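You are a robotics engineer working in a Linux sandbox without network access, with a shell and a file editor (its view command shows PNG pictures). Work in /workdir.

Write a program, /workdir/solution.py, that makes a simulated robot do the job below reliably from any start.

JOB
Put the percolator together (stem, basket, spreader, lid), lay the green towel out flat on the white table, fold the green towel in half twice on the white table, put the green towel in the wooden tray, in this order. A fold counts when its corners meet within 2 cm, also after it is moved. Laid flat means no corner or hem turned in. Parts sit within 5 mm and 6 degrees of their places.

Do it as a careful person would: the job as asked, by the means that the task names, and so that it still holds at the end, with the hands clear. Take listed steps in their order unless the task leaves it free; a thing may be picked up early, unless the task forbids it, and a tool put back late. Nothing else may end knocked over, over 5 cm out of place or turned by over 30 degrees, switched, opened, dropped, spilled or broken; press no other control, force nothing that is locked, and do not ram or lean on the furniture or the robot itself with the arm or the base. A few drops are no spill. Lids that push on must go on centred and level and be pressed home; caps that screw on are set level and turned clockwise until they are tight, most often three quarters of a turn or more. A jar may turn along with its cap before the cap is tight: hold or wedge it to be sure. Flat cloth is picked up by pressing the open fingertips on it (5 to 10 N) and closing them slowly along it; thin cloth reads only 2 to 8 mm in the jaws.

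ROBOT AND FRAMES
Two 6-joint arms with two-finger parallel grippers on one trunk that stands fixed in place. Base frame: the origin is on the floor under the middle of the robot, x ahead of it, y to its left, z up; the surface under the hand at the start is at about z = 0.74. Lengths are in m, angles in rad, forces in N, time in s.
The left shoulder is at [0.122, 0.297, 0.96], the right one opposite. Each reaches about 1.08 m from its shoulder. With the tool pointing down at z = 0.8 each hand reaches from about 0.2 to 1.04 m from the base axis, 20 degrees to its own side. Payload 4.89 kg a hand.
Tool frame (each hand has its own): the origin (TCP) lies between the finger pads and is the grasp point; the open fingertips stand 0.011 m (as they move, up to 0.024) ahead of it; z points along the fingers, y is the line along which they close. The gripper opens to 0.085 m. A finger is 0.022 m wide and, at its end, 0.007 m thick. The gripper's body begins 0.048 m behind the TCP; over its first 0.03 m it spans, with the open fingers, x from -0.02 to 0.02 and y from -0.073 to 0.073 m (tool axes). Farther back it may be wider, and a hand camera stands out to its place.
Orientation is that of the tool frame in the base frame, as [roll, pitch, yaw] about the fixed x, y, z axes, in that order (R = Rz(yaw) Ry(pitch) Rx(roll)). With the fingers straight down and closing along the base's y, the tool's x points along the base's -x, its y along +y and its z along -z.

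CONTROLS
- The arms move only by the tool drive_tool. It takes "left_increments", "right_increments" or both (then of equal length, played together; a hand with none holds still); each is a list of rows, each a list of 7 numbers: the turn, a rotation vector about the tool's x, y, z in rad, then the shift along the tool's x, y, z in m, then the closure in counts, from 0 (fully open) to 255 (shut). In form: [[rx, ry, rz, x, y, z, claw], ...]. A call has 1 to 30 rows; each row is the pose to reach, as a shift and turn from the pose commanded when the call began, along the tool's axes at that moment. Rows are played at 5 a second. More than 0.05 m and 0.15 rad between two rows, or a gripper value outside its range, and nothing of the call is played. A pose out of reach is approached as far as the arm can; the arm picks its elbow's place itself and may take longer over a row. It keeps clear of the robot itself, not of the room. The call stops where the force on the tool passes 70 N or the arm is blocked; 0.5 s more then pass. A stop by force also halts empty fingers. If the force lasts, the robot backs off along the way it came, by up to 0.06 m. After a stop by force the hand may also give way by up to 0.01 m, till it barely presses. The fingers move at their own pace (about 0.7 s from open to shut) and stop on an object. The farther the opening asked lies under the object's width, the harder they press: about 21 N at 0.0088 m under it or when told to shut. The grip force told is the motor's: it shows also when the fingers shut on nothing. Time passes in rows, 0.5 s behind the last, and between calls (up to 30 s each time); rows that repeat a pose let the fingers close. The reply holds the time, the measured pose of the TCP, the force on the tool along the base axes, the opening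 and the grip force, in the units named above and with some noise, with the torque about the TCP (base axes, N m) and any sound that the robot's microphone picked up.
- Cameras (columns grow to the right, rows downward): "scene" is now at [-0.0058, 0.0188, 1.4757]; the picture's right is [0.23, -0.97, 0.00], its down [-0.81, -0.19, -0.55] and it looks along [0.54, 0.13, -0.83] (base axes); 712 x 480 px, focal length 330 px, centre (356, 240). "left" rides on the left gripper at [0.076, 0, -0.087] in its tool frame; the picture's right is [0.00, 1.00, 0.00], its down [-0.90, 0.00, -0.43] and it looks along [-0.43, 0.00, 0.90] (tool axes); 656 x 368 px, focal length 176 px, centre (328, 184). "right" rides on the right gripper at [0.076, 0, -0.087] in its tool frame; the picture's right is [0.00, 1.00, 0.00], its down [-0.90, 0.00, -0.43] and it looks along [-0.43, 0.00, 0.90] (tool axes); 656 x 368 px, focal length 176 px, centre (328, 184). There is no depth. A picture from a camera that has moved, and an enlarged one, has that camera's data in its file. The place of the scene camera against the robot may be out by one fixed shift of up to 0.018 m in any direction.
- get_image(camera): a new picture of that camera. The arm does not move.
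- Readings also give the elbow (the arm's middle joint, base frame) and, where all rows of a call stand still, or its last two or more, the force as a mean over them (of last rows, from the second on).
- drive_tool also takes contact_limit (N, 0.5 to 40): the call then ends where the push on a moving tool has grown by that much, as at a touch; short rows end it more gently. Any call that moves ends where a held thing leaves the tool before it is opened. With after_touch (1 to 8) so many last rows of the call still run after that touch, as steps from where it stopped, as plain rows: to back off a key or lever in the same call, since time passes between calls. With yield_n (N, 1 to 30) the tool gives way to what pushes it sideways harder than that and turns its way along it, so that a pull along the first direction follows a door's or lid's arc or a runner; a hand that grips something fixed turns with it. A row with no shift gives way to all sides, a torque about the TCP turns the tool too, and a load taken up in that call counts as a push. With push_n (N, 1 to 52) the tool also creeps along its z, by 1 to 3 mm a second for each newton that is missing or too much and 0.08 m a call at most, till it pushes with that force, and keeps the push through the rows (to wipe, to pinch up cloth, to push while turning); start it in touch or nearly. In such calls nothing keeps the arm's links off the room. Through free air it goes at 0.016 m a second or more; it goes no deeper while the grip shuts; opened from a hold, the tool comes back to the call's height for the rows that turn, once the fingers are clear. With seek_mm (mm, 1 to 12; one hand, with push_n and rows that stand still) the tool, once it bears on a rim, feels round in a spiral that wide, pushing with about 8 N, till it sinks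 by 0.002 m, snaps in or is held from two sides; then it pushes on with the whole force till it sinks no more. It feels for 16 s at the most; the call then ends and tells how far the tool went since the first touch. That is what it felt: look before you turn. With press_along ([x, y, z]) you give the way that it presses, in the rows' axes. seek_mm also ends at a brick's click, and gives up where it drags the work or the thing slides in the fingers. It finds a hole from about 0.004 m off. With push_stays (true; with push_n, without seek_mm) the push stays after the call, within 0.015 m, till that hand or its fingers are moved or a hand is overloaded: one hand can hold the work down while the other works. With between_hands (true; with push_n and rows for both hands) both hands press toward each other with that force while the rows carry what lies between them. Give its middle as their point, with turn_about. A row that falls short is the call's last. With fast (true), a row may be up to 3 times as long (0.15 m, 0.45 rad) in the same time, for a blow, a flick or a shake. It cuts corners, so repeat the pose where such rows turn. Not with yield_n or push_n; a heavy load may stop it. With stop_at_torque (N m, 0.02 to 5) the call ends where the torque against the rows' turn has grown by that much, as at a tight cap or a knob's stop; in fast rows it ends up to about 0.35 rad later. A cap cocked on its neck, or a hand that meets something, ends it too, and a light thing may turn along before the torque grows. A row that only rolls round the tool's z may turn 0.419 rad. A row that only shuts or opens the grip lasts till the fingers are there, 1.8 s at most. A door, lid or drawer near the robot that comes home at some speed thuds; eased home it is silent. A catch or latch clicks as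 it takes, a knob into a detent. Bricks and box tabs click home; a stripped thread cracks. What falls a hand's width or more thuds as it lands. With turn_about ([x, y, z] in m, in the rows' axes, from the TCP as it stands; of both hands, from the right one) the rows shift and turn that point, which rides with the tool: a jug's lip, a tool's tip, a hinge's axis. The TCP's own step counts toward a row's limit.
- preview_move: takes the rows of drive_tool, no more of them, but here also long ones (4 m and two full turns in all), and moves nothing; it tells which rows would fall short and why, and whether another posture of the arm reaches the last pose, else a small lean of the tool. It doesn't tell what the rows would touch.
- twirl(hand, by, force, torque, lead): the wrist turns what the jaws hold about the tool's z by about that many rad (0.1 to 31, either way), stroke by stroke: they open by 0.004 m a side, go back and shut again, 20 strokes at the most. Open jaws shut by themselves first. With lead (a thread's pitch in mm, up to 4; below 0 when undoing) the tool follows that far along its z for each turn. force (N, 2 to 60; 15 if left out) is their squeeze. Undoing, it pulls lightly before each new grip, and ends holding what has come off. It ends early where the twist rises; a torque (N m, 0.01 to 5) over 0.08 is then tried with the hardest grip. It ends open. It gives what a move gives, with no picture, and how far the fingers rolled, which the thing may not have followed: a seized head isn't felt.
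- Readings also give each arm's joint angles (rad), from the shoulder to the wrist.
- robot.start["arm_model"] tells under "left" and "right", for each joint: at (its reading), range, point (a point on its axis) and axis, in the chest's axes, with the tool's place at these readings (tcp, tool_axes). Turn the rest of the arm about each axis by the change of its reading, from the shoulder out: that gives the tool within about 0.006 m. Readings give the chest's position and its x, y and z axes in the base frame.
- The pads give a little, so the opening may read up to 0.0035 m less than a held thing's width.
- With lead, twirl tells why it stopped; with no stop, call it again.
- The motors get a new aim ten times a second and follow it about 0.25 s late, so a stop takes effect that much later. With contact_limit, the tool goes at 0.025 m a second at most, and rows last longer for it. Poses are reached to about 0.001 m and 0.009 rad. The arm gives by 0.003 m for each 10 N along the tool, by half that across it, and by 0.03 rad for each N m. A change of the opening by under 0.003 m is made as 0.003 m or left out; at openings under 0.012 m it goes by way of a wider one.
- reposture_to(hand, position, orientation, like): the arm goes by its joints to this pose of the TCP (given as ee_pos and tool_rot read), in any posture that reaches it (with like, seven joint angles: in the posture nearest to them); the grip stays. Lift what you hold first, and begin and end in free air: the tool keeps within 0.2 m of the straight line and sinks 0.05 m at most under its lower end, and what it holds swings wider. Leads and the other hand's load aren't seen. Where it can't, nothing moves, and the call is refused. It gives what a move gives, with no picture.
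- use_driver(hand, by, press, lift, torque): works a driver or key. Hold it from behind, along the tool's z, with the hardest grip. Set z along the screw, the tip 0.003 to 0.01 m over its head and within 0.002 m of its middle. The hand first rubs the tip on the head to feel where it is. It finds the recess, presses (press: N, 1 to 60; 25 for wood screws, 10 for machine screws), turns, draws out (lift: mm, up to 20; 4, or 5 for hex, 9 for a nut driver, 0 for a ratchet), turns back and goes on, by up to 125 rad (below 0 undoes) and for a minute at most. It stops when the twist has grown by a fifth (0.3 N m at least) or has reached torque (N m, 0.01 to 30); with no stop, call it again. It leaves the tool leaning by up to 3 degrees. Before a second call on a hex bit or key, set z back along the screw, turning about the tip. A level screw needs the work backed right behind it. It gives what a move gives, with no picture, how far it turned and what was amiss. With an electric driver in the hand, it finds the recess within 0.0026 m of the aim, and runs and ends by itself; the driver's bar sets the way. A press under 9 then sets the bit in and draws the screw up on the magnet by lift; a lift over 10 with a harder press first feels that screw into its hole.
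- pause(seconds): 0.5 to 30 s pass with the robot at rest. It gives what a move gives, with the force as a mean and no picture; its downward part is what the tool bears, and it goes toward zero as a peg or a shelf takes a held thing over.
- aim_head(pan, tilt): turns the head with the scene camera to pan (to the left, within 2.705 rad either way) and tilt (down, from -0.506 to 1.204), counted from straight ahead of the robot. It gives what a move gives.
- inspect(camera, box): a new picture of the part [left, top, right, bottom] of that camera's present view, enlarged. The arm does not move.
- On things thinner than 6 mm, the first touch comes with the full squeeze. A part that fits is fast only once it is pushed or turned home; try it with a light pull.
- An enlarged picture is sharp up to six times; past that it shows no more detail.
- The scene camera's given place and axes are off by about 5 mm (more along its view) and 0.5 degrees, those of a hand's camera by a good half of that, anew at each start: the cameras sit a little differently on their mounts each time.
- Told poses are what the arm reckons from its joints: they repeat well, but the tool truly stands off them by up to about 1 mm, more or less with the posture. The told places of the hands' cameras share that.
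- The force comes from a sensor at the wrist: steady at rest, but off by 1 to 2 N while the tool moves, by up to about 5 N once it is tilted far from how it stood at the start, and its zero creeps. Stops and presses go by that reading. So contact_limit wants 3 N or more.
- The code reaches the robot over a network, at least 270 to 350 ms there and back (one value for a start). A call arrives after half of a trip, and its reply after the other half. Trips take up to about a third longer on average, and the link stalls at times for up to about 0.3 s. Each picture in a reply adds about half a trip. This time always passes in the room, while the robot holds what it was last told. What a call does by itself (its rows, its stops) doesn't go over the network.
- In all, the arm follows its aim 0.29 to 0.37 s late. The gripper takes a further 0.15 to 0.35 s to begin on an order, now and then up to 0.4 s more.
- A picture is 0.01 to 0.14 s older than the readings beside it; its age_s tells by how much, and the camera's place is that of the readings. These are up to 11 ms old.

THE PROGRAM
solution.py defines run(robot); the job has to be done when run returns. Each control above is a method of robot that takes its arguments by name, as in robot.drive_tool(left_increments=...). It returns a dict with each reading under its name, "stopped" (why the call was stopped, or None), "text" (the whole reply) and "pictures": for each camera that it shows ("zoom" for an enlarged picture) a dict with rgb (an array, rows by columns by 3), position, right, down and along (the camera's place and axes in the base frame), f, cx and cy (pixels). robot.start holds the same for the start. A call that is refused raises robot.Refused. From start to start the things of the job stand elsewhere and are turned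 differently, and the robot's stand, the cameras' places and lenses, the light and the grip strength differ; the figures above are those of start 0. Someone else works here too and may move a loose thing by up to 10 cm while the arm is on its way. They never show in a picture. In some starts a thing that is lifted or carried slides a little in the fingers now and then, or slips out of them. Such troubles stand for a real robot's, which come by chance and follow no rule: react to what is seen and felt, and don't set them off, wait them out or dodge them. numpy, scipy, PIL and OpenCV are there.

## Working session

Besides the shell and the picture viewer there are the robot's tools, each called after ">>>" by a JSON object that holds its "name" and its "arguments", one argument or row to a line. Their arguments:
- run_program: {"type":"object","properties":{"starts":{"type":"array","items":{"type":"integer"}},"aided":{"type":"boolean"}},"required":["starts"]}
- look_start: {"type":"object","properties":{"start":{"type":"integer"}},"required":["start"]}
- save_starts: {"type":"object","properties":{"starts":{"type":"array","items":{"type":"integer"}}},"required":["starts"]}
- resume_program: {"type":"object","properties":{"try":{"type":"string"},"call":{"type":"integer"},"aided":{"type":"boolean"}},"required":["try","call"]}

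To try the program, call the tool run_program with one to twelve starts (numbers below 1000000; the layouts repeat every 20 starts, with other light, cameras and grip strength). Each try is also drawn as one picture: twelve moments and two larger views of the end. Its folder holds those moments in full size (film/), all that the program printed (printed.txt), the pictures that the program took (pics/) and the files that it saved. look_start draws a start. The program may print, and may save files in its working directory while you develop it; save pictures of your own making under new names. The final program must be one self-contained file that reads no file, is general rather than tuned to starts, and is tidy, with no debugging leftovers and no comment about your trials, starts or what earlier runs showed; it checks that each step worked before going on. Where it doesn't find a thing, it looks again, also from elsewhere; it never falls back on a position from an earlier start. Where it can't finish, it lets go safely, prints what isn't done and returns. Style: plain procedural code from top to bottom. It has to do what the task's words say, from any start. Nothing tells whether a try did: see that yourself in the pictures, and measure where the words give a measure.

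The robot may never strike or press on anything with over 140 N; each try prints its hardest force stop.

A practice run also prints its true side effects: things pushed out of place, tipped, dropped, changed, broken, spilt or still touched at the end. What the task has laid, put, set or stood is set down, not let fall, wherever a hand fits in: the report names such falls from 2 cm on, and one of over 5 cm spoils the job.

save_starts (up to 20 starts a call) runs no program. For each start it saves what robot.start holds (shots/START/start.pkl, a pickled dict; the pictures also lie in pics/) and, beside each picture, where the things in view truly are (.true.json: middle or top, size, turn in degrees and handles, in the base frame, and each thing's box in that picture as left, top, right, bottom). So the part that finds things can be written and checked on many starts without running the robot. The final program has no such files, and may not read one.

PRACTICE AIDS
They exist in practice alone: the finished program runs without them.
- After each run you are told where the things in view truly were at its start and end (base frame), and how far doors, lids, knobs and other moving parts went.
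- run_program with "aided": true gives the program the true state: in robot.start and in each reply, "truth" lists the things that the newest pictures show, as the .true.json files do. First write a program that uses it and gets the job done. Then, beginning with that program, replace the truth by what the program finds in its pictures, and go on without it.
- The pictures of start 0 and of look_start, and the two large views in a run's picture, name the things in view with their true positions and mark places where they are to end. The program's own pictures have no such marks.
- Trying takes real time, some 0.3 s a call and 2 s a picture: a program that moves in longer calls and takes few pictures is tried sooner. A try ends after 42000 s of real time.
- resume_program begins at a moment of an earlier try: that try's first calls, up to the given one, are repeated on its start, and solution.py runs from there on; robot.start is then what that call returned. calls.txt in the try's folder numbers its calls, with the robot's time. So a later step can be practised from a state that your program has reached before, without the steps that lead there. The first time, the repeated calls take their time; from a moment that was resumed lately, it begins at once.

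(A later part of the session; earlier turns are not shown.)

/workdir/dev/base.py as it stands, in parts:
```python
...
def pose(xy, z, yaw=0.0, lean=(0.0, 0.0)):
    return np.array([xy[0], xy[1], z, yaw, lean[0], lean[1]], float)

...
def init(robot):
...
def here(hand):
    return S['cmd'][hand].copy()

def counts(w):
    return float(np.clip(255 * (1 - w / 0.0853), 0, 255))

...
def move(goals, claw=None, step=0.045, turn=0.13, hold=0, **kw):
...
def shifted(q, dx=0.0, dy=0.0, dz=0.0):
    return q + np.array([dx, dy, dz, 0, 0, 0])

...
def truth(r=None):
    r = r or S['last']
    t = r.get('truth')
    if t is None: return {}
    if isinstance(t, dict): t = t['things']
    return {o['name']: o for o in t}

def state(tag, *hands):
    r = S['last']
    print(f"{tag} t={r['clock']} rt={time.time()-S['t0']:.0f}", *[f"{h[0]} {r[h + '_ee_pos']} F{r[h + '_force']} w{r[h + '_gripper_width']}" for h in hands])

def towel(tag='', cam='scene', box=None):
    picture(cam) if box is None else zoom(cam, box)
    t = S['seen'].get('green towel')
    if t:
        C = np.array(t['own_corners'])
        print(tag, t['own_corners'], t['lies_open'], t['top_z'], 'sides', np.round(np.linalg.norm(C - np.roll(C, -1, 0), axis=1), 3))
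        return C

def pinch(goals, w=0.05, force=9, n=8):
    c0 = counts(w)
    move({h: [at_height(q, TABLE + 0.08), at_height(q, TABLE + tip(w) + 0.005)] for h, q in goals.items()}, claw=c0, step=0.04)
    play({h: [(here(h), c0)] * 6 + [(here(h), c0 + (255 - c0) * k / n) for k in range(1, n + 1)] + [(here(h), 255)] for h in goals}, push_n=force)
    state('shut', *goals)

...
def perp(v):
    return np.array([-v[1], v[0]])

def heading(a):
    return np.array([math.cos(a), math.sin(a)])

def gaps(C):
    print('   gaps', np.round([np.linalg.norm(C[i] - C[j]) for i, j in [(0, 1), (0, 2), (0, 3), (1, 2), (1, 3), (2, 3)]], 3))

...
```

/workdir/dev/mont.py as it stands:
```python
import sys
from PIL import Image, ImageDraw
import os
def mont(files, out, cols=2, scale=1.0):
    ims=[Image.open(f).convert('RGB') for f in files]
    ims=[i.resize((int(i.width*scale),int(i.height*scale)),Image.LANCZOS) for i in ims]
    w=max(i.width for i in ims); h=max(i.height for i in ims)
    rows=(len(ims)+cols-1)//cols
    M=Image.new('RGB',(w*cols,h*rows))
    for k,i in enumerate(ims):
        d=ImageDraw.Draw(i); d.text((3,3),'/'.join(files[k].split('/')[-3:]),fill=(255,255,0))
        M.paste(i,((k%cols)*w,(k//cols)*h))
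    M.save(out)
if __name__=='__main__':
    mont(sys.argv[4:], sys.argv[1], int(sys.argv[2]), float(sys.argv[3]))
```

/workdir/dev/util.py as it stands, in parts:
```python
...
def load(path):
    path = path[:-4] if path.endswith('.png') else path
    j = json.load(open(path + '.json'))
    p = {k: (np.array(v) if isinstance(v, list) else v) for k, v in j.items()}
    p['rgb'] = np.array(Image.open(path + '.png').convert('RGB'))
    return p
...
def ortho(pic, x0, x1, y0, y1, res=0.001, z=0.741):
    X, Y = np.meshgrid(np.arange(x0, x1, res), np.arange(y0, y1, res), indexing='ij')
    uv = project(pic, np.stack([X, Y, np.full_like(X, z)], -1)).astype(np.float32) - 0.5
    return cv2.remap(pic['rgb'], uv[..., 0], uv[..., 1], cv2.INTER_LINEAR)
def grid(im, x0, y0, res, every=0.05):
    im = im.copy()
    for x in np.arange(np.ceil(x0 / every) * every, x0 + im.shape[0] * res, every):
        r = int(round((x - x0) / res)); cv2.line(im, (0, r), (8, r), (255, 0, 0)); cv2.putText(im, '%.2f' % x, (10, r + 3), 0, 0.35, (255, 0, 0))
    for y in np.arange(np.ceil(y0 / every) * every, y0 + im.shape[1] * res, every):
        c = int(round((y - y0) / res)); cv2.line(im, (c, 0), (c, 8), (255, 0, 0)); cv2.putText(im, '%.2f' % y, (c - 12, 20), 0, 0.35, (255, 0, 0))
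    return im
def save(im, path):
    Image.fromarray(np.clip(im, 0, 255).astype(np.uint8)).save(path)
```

View /workdir/tmp/a.png

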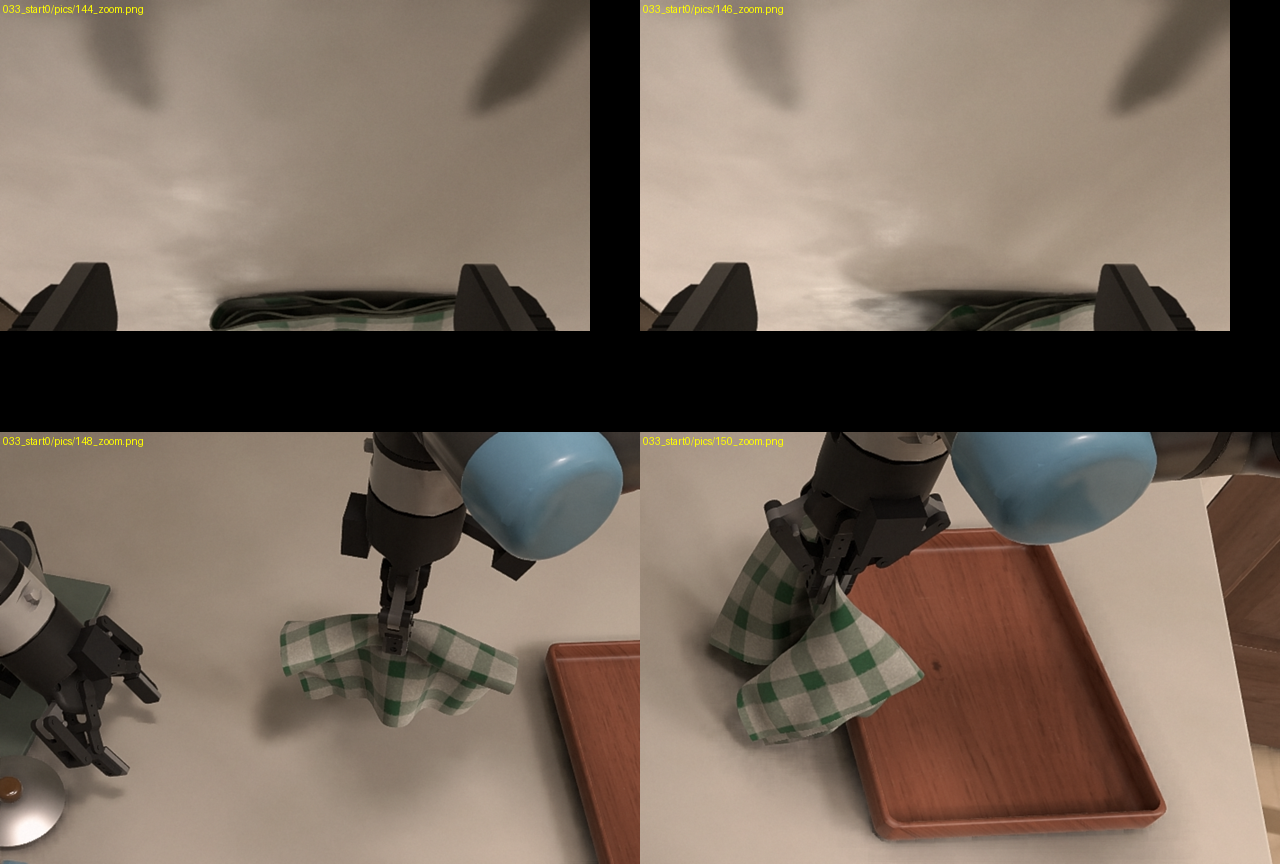

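```bash
cd /workdir && python3 - <<'EOF'
import pickle
s=pickle.load(open('shots/0/start.pkl','rb'))
print(s.keys())
print(s['text'][:1500])
m=s['arm_model']
for h in m:
    if h in('left','right'):
        for k,v in m[h].items(): print(h,k,v)
EOF
```

```text
dict_keys(['stopped', 'text', 'clock', 'left_ee_pos', 'left_tool_rot', 'left_force', 'left_wrist_torque', 'left_gripper_width', 'left_grip_force', 'left_joint angles', 'left_elbow', 'right_ee_pos', 'right_tool_rot', 'right_force', 'right_wrist_torque', 'right_gripper_width', 'right_grip_force', 'right_joint angles', 'right_elbow', 'chest position', 'chest axes', 'head pan, tilt', 'pictures', 'arm_model'])
clock: 0.0
left_ee_pos: [0.4157, 0.4478, 1.0389]
left_tool_rot: [-3.142, 0.0, -3.141]
left_force: [0.0, 0.0, 0.0]
left_wrist_torque: [0.0, 0.0, 0.0]
left_gripper_width: 0.0853
left_grip_force: 0.1
left_joint angles: [-0.464, -0.37, 0.0, 2.135, 1.763, 1.571, -0.464]
left_elbow: [-0.0741, 0.345, 1.3559]
right_ee_pos: [0.5589, 0.0436, 1.0539]
right_tool_rot: [3.142, 0.0, -3.141]
right_force: [0.0, 0.0, 0.0]
right_wrist_torque: [0.0, 0.0, 0.0]
right_gripper_width: 0.0853
right_grip_force: 0.0
right_joint angles: [0.552, 0.435, 0.0, 1.262, 1.696, 1.571, 0.552]
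right_elbow: [0.2089, -0.32, 1.3451]
chest position: [0.0001, 0.0, 0.9599]
chest axes: [[1.0, 0.0, 0.0], [0.0, 1.0, 0.0], [0.0, 0.0, 1.0]]
head pan, tilt: [0.23, 0.988]
left at [-0.46338, -0.37036, 0.0, 2.13401, 1.76331, 1.5708, -0.46391]
left range [[-2.96706, 2.96706], [-1.65806, 1.95477], [0.0, 0.0], [0.03491, 2.86234], [-1.15192, 4.76475], [-2.96706, 2.96706], [-3.05433, 3.05433]]
left point [[0.06, 0.42, 0.0], [0.1217, 0.2966, 0.0], [0.1217, 0.2966, 0.0], [-0.0745, 0.345, 0.3962], [0.2697, 0.517, 0.3211], [0.3265, 0.4034, 0.3211], [0.4159, 0.448, 0.221]]
left axis [[0.0, 0.0, -1.0], [-0.447, 0.8945, 0.0], [0.0, 0.0, 0.0], [-0.447, 0.8945, 0.0], [0.447, -0.8945, 0.0], [0.8945, 0.447, -0.0003], [0.0003, 0.0001, 1.0]]
left slides [False, False, False, False, False, False, False]
left tcp [0.4159, 0.448, 0.079]
left tool_axes [[-1.0, 0.0005, 0.0003], [0.0005, 1.0, -0.0001], [-0.0003, -0.0001, -1.0]]
right at [0.55083, 0.43459, 0.0, 1.26222, 1.69663, 1.5708, 0.55117]
right range [[-2.96706, 2.96706], [-1.65806, 1.95477], [0.0, 0.0], [0.03491, 2.86234], [-1.15192, 4.76475], [-2.96706, 2.96706], [-3.05433, 3.05433]]
right point [[0.06, -0.42, 0.0], [-0.0122, -0.3024, 0.0], [-0.0122, -0.3024, 0.0], [0.2088, -0.3204, 0.3855], [0.5402, -0.1168, 0.3361], [0.4738, -0.0086, 0.3361], [0.5589, 0.0437, 0.2361]]
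right axis [[0.0, 0.0, 1.0], [-0.5234, 0.8521, 0.0], [0.0, 0.0, 0.0], [-0.5234, 0.8521, 0.0], [0.5234, -0.8521, 0.0], [-0.8521, -0.5234, 0.0003], [-0.0003, -0.0001, -1.0]]
right slides [False, False, False, False, False, False, False]
right tcp [0.5589, 0.0437, 0.0941]
right tool_axes [[-1.0, 0.0005, 0.0003], [0.0005, 1.0, -0.0001], [-0.0003, -0.0001, -1.0]]
```

```bash
cd /workdir && cat > dev/t16.py <<'EOF'
def run(robot):
    init(robot)
    h = 'right'
    u = np.array([0.0, 1.0])
    edge = np.array([0.474, -0.055])
    w = 0.06
    move({'left': pose((0.42, 0.35), 0.9, -math.pi / 2)})
    q = pose(edge + 0.017 * u, 0.86, 0, 0.06 * u)
    move({h: q})
    pinch({h: q}, w=w, force=8, n=7)
    gaps(towel('pinched', 'right'))
    P = here(h)
    move({h: shifted(P, dz=0.04)}, step=0.02)
    state('up', h)
    move({h: [pose(edge + 0.06 * u, 0.9, 0), pose(edge + 0.12 * u, 0.99, 0)]}, step=0.03, hold=1)
    gaps(towel('hang', 'scene', [260, 110, 460, 280]))
    t, a = np.array([0.554, -0.25]), math.radians(17)
    n = -heading(a)
    move({h: [pose(t - 0.21 * n, 1.01, a - math.pi / 2)]}, step=0.03, hold=2)
    gaps(towel('turned', 'scene', [380, 90, 600, 280]))
    move({h: [pose(t + n * s, z, a - math.pi / 2) for s, z in [(-0.2, 0.965), (-0.13, 0.945), (-0.04, 0.88), (0.04, 0.815), (0.09, 0.786)]]}, step=0.03, hold=1)
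    gaps(towel('laid', 'scene', [400, 160, 600, 300]))
    move({h: here(h)}, claw=counts(0.035), hold=2)
    move({h: shifted(here(h), dz=0.12)}, step=0.02)
    move({h: pose(t, 0.92, 0)}, claw=0)
    gaps(towel('end', 'right'))
    robot.pause(seconds=0.5)
EOF
cat dev/base.py dev/t16.py > solution.py
```

```text
(no output)
```

>>> {"name": "resume_program", "arguments": {
  "try": "runs/032_start0",
  "call": 97,
  "aided": true
}}

```text
start 0: the program ran to its end; ended at 280 s after 17 calls; force stops 0; side effects: none; picture: runs/034_start0/film.png
truly, at the start (base frame, m): pump stem middle [0.611, 0.65, 0.811], turned 152.0 degrees; coffee basket middle [0.445, 0.648, 0.769], turned 88.0 degrees; spreader disc middle [0.333, 0.6, 0.757], turned -102.0 degrees; percolator lid middle [0.339, 0.403, 0.765], turned -118.0 degrees; green towel middle [0.541, 0.255, 0.757], its own corners [[0.518, 0.381, 0.741], [0.453, 0.284, 0.741], [0.621, 0.194, 0.741], [0.587, 0.373, 0.741]], 31% lying open; white table top [0.675, 0.145, 0.74], turned -90.0 degrees; linen tray top [0.554, -0.25, 0.745], turned -73.0 degrees; percolator pot middle [0.546, 0.485, 0.814], turned -90.0 degrees; draining board middle [0.475, 0.545, 0.744], turned -90.0 degrees; wooden tray middle [0.554, -0.25, 0.754], turned -73.0 degrees
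truly, at the end (base frame, m): coffee basket middle [0.445, 0.648, 0.769], turned 88.0 degrees; spreader disc middle [0.333, 0.6, 0.757], turned -102.0 degrees; percolator lid middle [0.339, 0.403, 0.765], turned -118.0 degrees; green towel middle [0.534, -0.26, 0.751], its own corners [[0.654, -0.31, 0.751], [0.654, -0.284, 0.748], [0.656, -0.308, 0.746], [0.658, -0.28, 0.746]], 26% lying open; white table top [0.675, 0.145, 0.74], turned -90.0 degrees; linen tray top [0.554, -0.25, 0.745], turned -73.0 degrees; wooden tray middle [0.554, -0.25, 0.754], turned -73.0 degrees; percolator pot middle [0.546, 0.485, 0.814], turned -90.0 degrees; draining board middle [0.475, 0.545, 0.744], turned -90.0 degrees
shut t=257.0 rt=33 r [0.4752, -0.037, 0.7679] F[-0.5, -0.6, 9.4] w0.0092
pinched [[0.549, 0.144, 0.75], [0.549, 0.145, 0.741], [0.543, 0.146, 0.741], [0.527, 0.146, 0.741]] 0.23 0.775 sides [0.009 0.006 0.016 0.024]
   gaps [0.009 0.011 0.024 0.006 0.022 0.016]
up t=258.8 rt=47 r [0.4743, -0.0378, 0.804] F[-0.6, 0.1, -0.1] w0.006
hang [[0.556, 0.103, 0.798], [0.543, 0.058, 0.787], [0.545, 0.056, 0.779], [0.518, 0.051, 0.771]] 0.06 0.999 sides [0.048 0.008 0.029 0.07 ]
   gaps [0.048 0.052 0.07  0.008 0.03  0.029]
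turned [[0.806, -0.264, 0.818], [0.773, -0.25, 0.805], [0.775, -0.264, 0.801], [0.759, -0.238, 0.792]] 0.06 1.015 sides [0.038 0.015 0.032 0.06 ]
   gaps [0.038 0.035 0.06  0.015 0.023 0.032]
laid [[0.653, -0.31, 0.751], [0.654, -0.284, 0.748], [0.656, -0.308, 0.746], [0.658, -0.28, 0.746]] 0.23 0.79 sides [0.026 0.024 0.028 0.031]
   gaps [0.026 0.006 0.031 0.024 0.006 0.028]
end [[0.654, -0.31, 0.751], [0.654, -0.284, 0.748], [0.656, -0.308, 0.746], [0.658, -0.28, 0.746]] 0.26 0.764 sides [0.026 0.024 0.028 0.031]
   gaps [0.026 0.006 0.031 0.024 0.006 0.028]
```

```bash
cd /workdir; python3 dev/mont.py tmp/a.png 2 0.8 $(ls runs/034_start0/pics/*.png | tail -5 | sed 3d)
```

```text
(no output)
```

View /workdir/tmp/a.png

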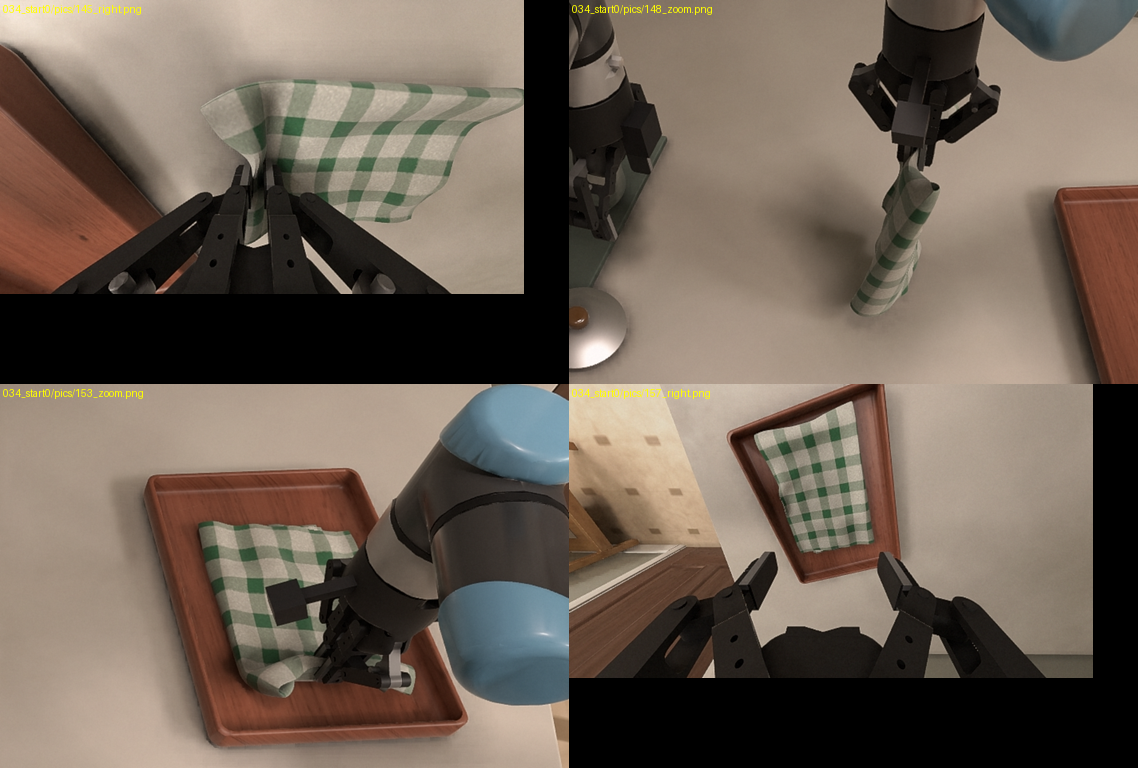

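```bash
cd /workdir && cat > dev/t16.py <<'EOF'
def run(robot):
    init(robot)
    h = 'right'
    u = np.array([1.0, 0.0])
    spine = np.array([0.402, 0.057])
    w = 0.06
    move({'left': pose((0.42, 0.35), 0.9, -math.pi / 2)})
    q = pose(spine + 0.017 * u, 0.86, -math.pi / 2, 0.06 * u)
    move({h: q})
    pinch({h: q}, w=w, force=8, n=7)
    gaps(towel('pinched', 'right'))
    P = here(h)
    t, a = np.array([0.554, -0.25]), math.radians(17)
    n = perp(heading(a))
    c0, c1 = P[:2] + 0.045 * u, t + 0.22 * n
    keys = [pose(c0 + (c1 - c0) * k - 0.045 * heading((a + math.pi / 2) * k), 0.775, -math.pi / 2 + (a + math.pi / 2) * k) for k in np.linspace(0, 1, 7)]
    move({h: keys}, step=0.03, turn=0.1)
    state('turned', h)
    gaps(towel('turned', 'scene', [330, 140, 560, 300]))
    move({h: [pose(t + n * s, z, a) for s, z in [(0.16, 0.83), (0.10, 0.835), (0.05, 0.825)]]}, step=0.025)
    gaps(towel('rim', 'scene', [380, 160, 600, 300]))
    move({h: [pose(t + n * s, z, a) for s, z in [(0.0, 0.805), (-0.055, 0.785)]]}, step=0.025)
    gaps(towel('laid', 'scene', [400, 160, 600, 300]))
    move({h: here(h)}, claw=counts(0.035), hold=2)
    move({h: shifted(here(h), dz=0.12)}, step=0.02)
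    move({h: pose(t, 0.92, 0)}, claw=0)
    gaps(towel('end', 'right'))
    robot.pause(seconds=0.5)
EOF
cat dev/base.py dev/t16.py > solution.py
```

```text
(no output)
```

>>> {"name": "resume_program", "arguments": {
  "try": "runs/032_start0",
  "call": 97,
  "aided": true
}}

```text
start 0: the program ran to its end; ended at 282 s after 16 calls; force stops 0; side effects: none; picture: runs/035_start0/film.png
truly, at the start (base frame, m): pump stem middle [0.611, 0.65, 0.811], turned 152.0 degrees; coffee basket middle [0.445, 0.648, 0.769], turned 88.0 degrees; spreader disc middle [0.333, 0.6, 0.757], turned -102.0 degrees; percolator lid middle [0.339, 0.403, 0.765], turned -118.0 degrees; green towel middle [0.541, 0.255, 0.757], its own corners [[0.518, 0.381, 0.741], [0.453, 0.284, 0.741], [0.621, 0.194, 0.741], [0.587, 0.373, 0.741]], 31% lying open; white table top [0.675, 0.145, 0.74], turned -90.0 degrees; linen tray top [0.554, -0.25, 0.745], turned -73.0 degrees; percolator pot middle [0.546, 0.485, 0.814], turned -90.0 degrees; draining board middle [0.475, 0.545, 0.744], turned -90.0 degrees; wooden tray middle [0.554, -0.25, 0.754], turned -73.0 degrees
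truly, at the end (base frame, m): coffee basket middle [0.445, 0.648, 0.769], turned 88.0 degrees; spreader disc middle [0.333, 0.6, 0.757], turned -102.0 degrees; percolator lid middle [0.339, 0.403, 0.765], turned -118.0 degrees; green towel middle [0.559, -0.272, 0.75], its own corners [[0.435, -0.237, 0.753], [0.439, -0.232, 0.748], [0.435, -0.236, 0.747], [0.434, -0.239, 0.746]], 25% lying open; white table top [0.675, 0.145, 0.74], turned -90.0 degrees; linen tray top [0.554, -0.25, 0.745], turned -73.0 degrees; wooden tray middle [0.554, -0.25, 0.754], turned -73.0 degrees; percolator pot middle [0.546, 0.485, 0.814], turned -90.0 degrees; draining board middle [0.475, 0.545, 0.744], turned -90.0 degrees
shut t=260.2 rt=38 r [0.4196, 0.0578, 0.7665] F[-0.6, 1.0, 8.8] w0.0099
pinched [[0.525, 0.167, 0.747], [0.528, 0.163, 0.741], [0.522, 0.164, 0.741], [0.506, 0.165, 0.741]] 0.22 0.773 sides [0.008 0.006 0.016 0.02 ]
   gaps [0.008 0.007 0.02  0.006 0.022 0.016]
turned t=267.0 rt=83 r [0.5026, -0.0832, 0.771] F[-0.7, 0.7, 2.1] w0.008
turned [[0.366, -0.019, 0.746], [0.37, -0.015, 0.741], [0.368, -0.02, 0.741], [0.372, -0.034, 0.741]] 0.22 0.777 sides [0.008 0.005 0.015 0.017]
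   gaps [0.008 0.005 0.017 0.005 0.019 0.015]
rim [[0.406, -0.146, 0.755], [0.415, -0.153, 0.743], [0.411, -0.156, 0.742], [0.409, -0.158, 0.744]] 0.2 0.83 sides [0.017 0.005 0.003 0.017]
   gaps [0.017 0.017 0.017 0.005 0.008 0.003]
laid [[0.435, -0.235, 0.753], [0.439, -0.233, 0.748], [0.435, -0.236, 0.747], [0.434, -0.239, 0.746]] 0.22 0.79 sides [0.007 0.005 0.003 0.008]
   gaps [0.007 0.006 0.008 0.005 0.008 0.003]
end [[0.435, -0.237, 0.753], [0.439, -0.232, 0.748], [0.435, -0.236, 0.747], [0.434, -0.239, 0.746]] 0.25 0.769 sides [0.008 0.006 0.003 0.007]
   gaps [0.008 0.006 0.007 0.006 0.009 0.003]
```

```bash
cd /workdir && python3 - <<'EOF'
import sys; sys.path.insert(0,'dev')
from util import *
import pickle,glob
out=[]
for f in ['runs/023_start0/shot001.pkl','runs/030_start0/shot002.pkl']:
    d=pickle.load(open(f,'rb')); p=d['pic']
    for k in ('position','right','down','along'): p[k]=np.array(p[k])
    print(p['position'])
    im=ortho(p,0.27,0.80,-0.1,0.3,0.0008)
    C=np.array(d['truth']['green towel']['own_corners'])
    for i,c in enumerate(C):
        cv2.circle(im,(int((c[1]+0.1)/0.0008),int((c[0]-0.27)/0.0008)),3,(255,0,0),-1); cv2.putText(im,str(i),(int((c[1]+0.1)/0.0008)+5,int((c[0]-0.27)/0.0008)),0,0.5,(255,0,0))
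    out.append(grid(im,0.27,-0.1,0.0008))
save(np.hstack(out),'tmp/a.png')
EOF
```

```text
[0.5491 0.2347 1.1874]
[ 0.2757 -0.0764  0.9374]
```

View /workdir/tmp/a.png

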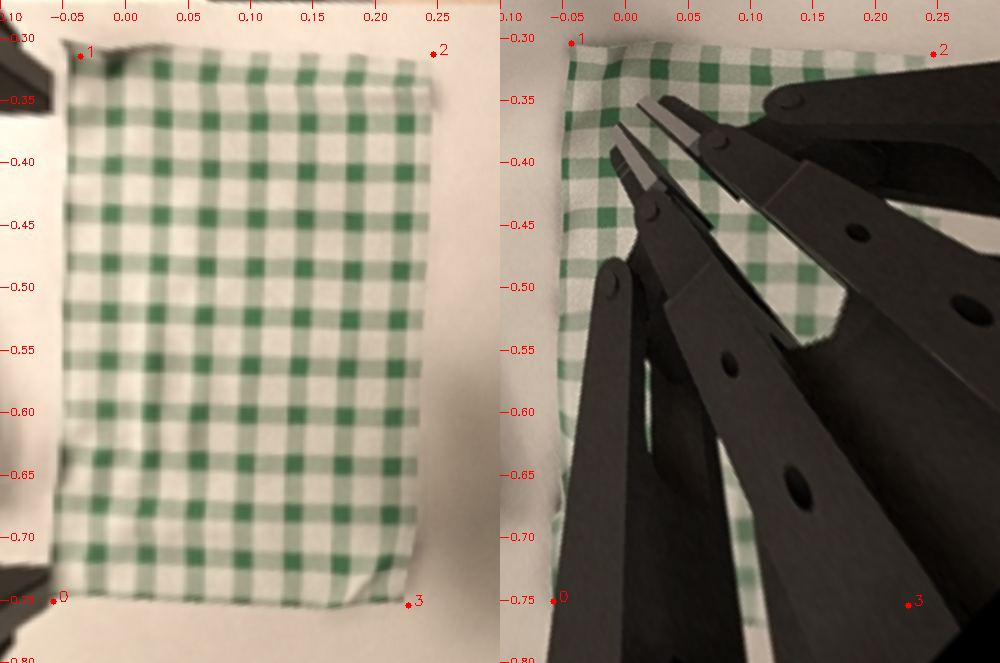

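```bash
cd /workdir && cat > dev/t17.py <<'EOF'
def run(robot):
    init(robot)
    print(time.time())
    T = truth(robot.start)
    c = np.array(T['white table']['top' if 'top' in T['white table'] else 'centre'][:2]) + [-0.134, 0.11]
    move({'right': pose((0.45, -0.35), 1.05, 0)})
    for z, yaw in ((1.08, 0), (0.95, 0), (0.95, -math.pi / 2)):
        move({'left': pose(c + 0.03 * heading(yaw), z, yaw)}, claw=255)
        towel('look', 'left', [150, 0, 506, 200])
    print(time.time())
EOF
cat dev/base.py dev/t17.py > solution.py
```

```text
(no output)
```

>>> {"name": "run_program", "arguments": {
  "starts": [0,3,8,14],
  "aided": true
}}

```text
start 0: the program ran to its end; ended at 12 s after 7 calls; force stops 0; side effects: none; picture: runs/036_start0/film.png
truly, at the start (base frame, m): pump stem middle [0.611, 0.65, 0.811], turned 152.0 degrees; coffee basket middle [0.445, 0.648, 0.769], turned 88.0 degrees; spreader disc middle [0.333, 0.6, 0.757], turned -102.0 degrees; percolator lid middle [0.339, 0.403, 0.765], turned -118.0 degrees; green towel middle [0.541, 0.255, 0.757], its own corners [[0.518, 0.381, 0.741], [0.453, 0.284, 0.741], [0.621, 0.194, 0.741], [0.587, 0.373, 0.741]], 31% lying open; white table top [0.675, 0.145, 0.74], turned -90.0 degrees; linen tray top [0.554, -0.25, 0.745], turned -73.0 degrees; percolator pot middle [0.546, 0.485, 0.814], turned -90.0 degrees; draining board middle [0.475, 0.545, 0.744], turned -90.0 degrees; wooden tray middle [0.554, -0.25, 0.754], turned -73.0 degrees
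truly, at the end (base frame, m): pump stem middle [0.611, 0.65, 0.811], turned 152.0 degrees; coffee basket middle [0.445, 0.648, 0.769], turned 88.0 degrees; spreader disc middle [0.333, 0.6, 0.757], turned -102.0 degrees; percolator lid middle [0.339, 0.403, 0.765], turned -118.0 degrees; green towel middle [0.541, 0.255, 0.757], its own corners [[0.518, 0.381, 0.741], [0.453, 0.284, 0.741], [0.621, 0.194, 0.741], [0.587, 0.373, 0.741]], 31% lying open; white table top [0.675, 0.145, 0.74], turned -90.0 degrees; linen tray top [0.554, -0.25, 0.745], turned -73.0 degrees; percolator pot middle [0.546, 0.485, 0.814], turned -90.0 degrees; wooden tray middle [0.554, -0.25, 0.754], turned -73.0 degrees; draining board middle [0.475, 0.545, 0.744], turned -90.0 degrees
1798939694.2510448
look [[0.518, 0.381, 0.741], [0.453, 0.284, 0.741], [0.621, 0.194, 0.741], [0.587, 0.373, 0.741]] 0.31 0.806 sides [0.117 0.191 0.182 0.069]
look [[0.518, 0.381, 0.741], [0.453, 0.284, 0.741], [0.621, 0.194, 0.741], [0.587, 0.373, 0.741]] 0.31 0.806 sides [0.117 0.191 0.182 0.069]
look [[0.518, 0.381, 0.741], [0.453, 0.284, 0.741], [0.621, 0.194, 0.741], [0.587, 0.373, 0.741]] 0.31 0.806 sides [0.117 0.191 0.182 0.069]
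1798939703.8762782

start 3: the program ran to its end; ended at 12 s after 7 calls; force stops 0; side effects: none; picture: runs/036_start3/film.png
truly, at the start (base frame, m): pump stem middle [0.713, 0.704, 0.811], turned 17.0 degrees; coffee basket middle [0.579, 0.681, 0.769], turned -165.0 degrees; spreader disc middle [0.425, 0.707, 0.757], turned 50.0 degrees; percolator lid middle [0.468, 0.497, 0.767], turned 98.0 degrees; green towel middle [0.641, 0.305, 0.757], its own corners [[0.618, 0.431, 0.741], [0.553, 0.334, 0.741], [0.721, 0.244, 0.741], [0.687, 0.423, 0.741]], 31% lying open; white table top [0.775, 0.195, 0.74], turned -90.0 degrees; linen tray top [0.643, -0.222, 0.745], turned -116.0 degrees; percolator pot middle [0.646, 0.535, 0.814], turned -90.0 degrees; draining board middle [0.575, 0.595, 0.744], turned -90.0 degrees; wooden tray middle [0.643, -0.222, 0.754], turned -116.0 degrees
truly, at the end (base frame, m): pump stem middle [0.713, 0.704, 0.811], turned 17.0 degrees; coffee basket middle [0.579, 0.681, 0.769], turned -165.0 degrees; spreader disc middle [0.425, 0.707, 0.757], turned 50.0 degrees; percolator lid middle [0.468, 0.497, 0.767], turned 98.0 degrees; green towel middle [0.641, 0.305, 0.757], its own corners [[0.618, 0.431, 0.741], [0.553, 0.334, 0.741], [0.721, 0.244, 0.741], [0.687, 0.423, 0.741]], 31% lying open; white table top [0.775, 0.195, 0.74], turned -90.0 degrees; linen tray top [0.643, -0.222, 0.745], turned -116.0 degrees; percolator pot middle [0.646, 0.535, 0.814], turned -90.0 degrees; wooden tray middle [0.643, -0.222, 0.754], turned -116.0 degrees; draining board middle [0.575, 0.595, 0.744], turned -90.0 degrees
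1798939694.2508872
look [[0.618, 0.431, 0.741], [0.553, 0.334, 0.741], [0.721, 0.244, 0.741], [0.687, 0.423, 0.741]] 0.31 0.806 sides [0.117 0.191 0.182 0.069]
look [[0.618, 0.431, 0.741], [0.553, 0.334, 0.741], [0.721, 0.244, 0.741], [0.687, 0.423, 0.741]] 0.31 0.806 sides [0.117 0.191 0.182 0.069]
look [[0.618, 0.431, 0.741], [0.553, 0.334, 0.741], [0.721, 0.244, 0.741], [0.687, 0.423, 0.741]] 0.31 0.806 sides [0.117 0.191 0.182 0.069]
1798939704.2725909

start 8: the program ran to its end; ended at 12 s after 7 calls; force stops 0; side effects: none; picture: runs/036_start8/film.png
truly, at the start (base frame, m): pump stem middle [0.787, 0.689, 0.811], turned 74.0 degrees; coffee basket middle [0.643, 0.685, 0.769], turned 94.0 degrees; spreader disc middle [0.496, 0.708, 0.757], turned -25.0 degrees; percolator lid middle [0.466, 0.507, 0.767], turned -52.0 degrees; green towel middle [0.691, 0.305, 0.757], its own corners [[0.668, 0.431, 0.741], [0.603, 0.334, 0.741], [0.771, 0.244, 0.741], [0.737, 0.423, 0.741]], 31% lying open; white table top [0.825, 0.195, 0.74], turned -90.0 degrees; linen tray top [0.609, -0.187, 0.745], turned -79.0 degrees; wooden tray middle [0.609, -0.187, 0.754], turned -79.0 degrees; percolator pot middle [0.696, 0.535, 0.814], turned -90.0 degrees; draining board middle [0.625, 0.595, 0.744], turned -90.0 degrees
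truly, at the end (base frame, m): pump stem middle [0.787, 0.689, 0.811], turned 74.0 degrees; coffee basket middle [0.643, 0.685, 0.769], turned 94.0 degrees; spreader disc middle [0.496, 0.708, 0.757], turned -25.0 degrees; percolator lid middle [0.466, 0.507, 0.767], turned -52.0 degrees; green towel middle [0.691, 0.305, 0.757], its own corners [[0.668, 0.431, 0.741], [0.603, 0.334, 0.741], [0.771, 0.244, 0.741], [0.737, 0.423, 0.741]], 31% lying open; white table top [0.825, 0.195, 0.74], turned -90.0 degrees; linen tray top [0.609, -0.187, 0.745], turned -79.0 degrees; percolator pot middle [0.696, 0.535, 0.814], turned -90.0 degrees; wooden tray middle [0.609, -0.187, 0.754], turned -79.0 degrees; draining board middle [0.625, 0.595, 0.744], turned -90.0 degrees
1798939694.2546024
look [[0.668, 0.431, 0.741], [0.603, 0.334, 0.741], [0.771, 0.244, 0.741], [0.737, 0.423, 0.741]] 0.31 0.806 sides [0.117 0.191 0.182 0.069]
look [[0.668, 0.431, 0.741], [0.603, 0.334, 0.741], [0.771, 0.244, 0.741], [0.737, 0.423, 0.741]] 0.31 0.806 sides [0.117 0.191 0.182 0.069]
look [[0.668, 0.431, 0.741], [0.603, 0.334, 0.741], [0.771, 0.244, 0.741], [0.737, 0.423, 0.741]] 0.31 0.806 sides [0.117 0.191 0.182 0.069]
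1798939703.612467

start 14: the program ran to its end; ended at 11 s after 7 calls; force stops 0; side effects: none; picture: runs/036_start14/film.png
truly, at the start (base frame, m): pump stem middle [0.691, 0.512, 0.811], turned 75.0 degrees; coffee basket middle [0.517, 0.494, 0.769], turned 77.0 degrees; spreader disc middle [0.401, 0.433, 0.757], turned -105.0 degrees; percolator lid middle [0.39, 0.297, 0.767], turned -80.0 degrees; green towel middle [0.591, 0.105, 0.757], its own corners [[0.568, 0.231, 0.741], [0.503, 0.134, 0.741], [0.671, 0.044, 0.741], [0.637, 0.223, 0.741]], 31% lying open; white table top [0.725, -0.005, 0.74], turned -90.0 degrees; linen tray top [0.588, -0.411, 0.745], turned -77.0 degrees; percolator pot middle [0.596, 0.335, 0.814], turned -90.0 degrees; draining board middle [0.525, 0.395, 0.744], turned -90.0 degrees
truly, at the end (base frame, m): pump stem middle [0.691, 0.512, 0.811], turned 75.0 degrees; coffee basket middle [0.517, 0.494, 0.769], turned 77.0 degrees; spreader disc middle [0.401, 0.433, 0.757], turned -105.0 degrees; percolator lid middle [0.39, 0.297, 0.767], turned -80.0 degrees; green towel middle [0.591, 0.105, 0.757], its own corners [[0.568, 0.231, 0.741], [0.503, 0.134, 0.741], [0.671, 0.044, 0.741], [0.637, 0.223, 0.741]], 31% lying open; white table top [0.725, -0.005, 0.74], turned -90.0 degrees; linen tray top [0.588, -0.411, 0.745], turned -77.0 degrees; percolator pot middle [0.596, 0.335, 0.814], turned -90.0 degrees; wooden tray middle [0.588, -0.411, 0.754], turned -77.0 degrees; draining board middle [0.525, 0.395, 0.744], turned -90.0 degrees
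1798939694.3370755
look [[0.568, 0.231, 0.741], [0.503, 0.134, 0.741], [0.671, 0.044, 0.741], [0.637, 0.223, 0.741]] 0.31 0.806 sides [0.117 0.191 0.182 0.069]
look [[0.568, 0.231, 0.741], [0.503, 0.134, 0.741], [0.671, 0.044, 0.741], [0.637, 0.223, 0.741]] 0.31 0.806 sides [0.117 0.191 0.182 0.069]
look [[0.568, 0.231, 0.741], [0.503, 0.134, 0.741], [0.671, 0.044, 0.741], [0.637, 0.223, 0.741]] 0.31 0.806 sides [0.117 0.191 0.182 0.069]
1798939703.4796798
```

```bash
cd /workdir && cat >> dev/util.py <<'EOF'
import pickle
def shot(f):
    d = pickle.load(open(f, 'rb')); p = d['pic']
    for k in ('position', 'right', 'down', 'along'): p[k] = np.array(p[k])
    return p, d.get('truth', {})
EOF
python3 - <<'EOF'
import sys; sys.path.insert(0,'/workdir/dev')
from util import *
rows=[]
for s,n in [(0,1),(0,2),(3,3),(8,1),(8,2),(14,3)]:
    p,t=shot(f'/workdir/runs/036_start{s}/shot00{n}.pkl')
    c=np.array(t['green towel']['centre']); x0,y0=c[0]-0.15,c[1]-0.18; r=0.0008
    im=ortho(p,x0,x0+0.2999,y0,y0+0.3599,r)
    for i,c in enumerate(np.array(t['green towel']['own_corners'])):
        cv2.circle(im,(int((c[1]-y0)/r),int((c[0]-x0)/r)),3,(255,0,0),-1); cv2.putText(im,str(i),(int((c[1]-y0)/r)+5,int((c[0]-x0)/r)),0,0.5,(255,0,0))
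    rows.append(im)
save(np.vstack([np.hstack(rows[:3]),np.hstack(rows[3:])]),'/workdir/tmp/a.png')
EOF
```

```text
(no output)
```

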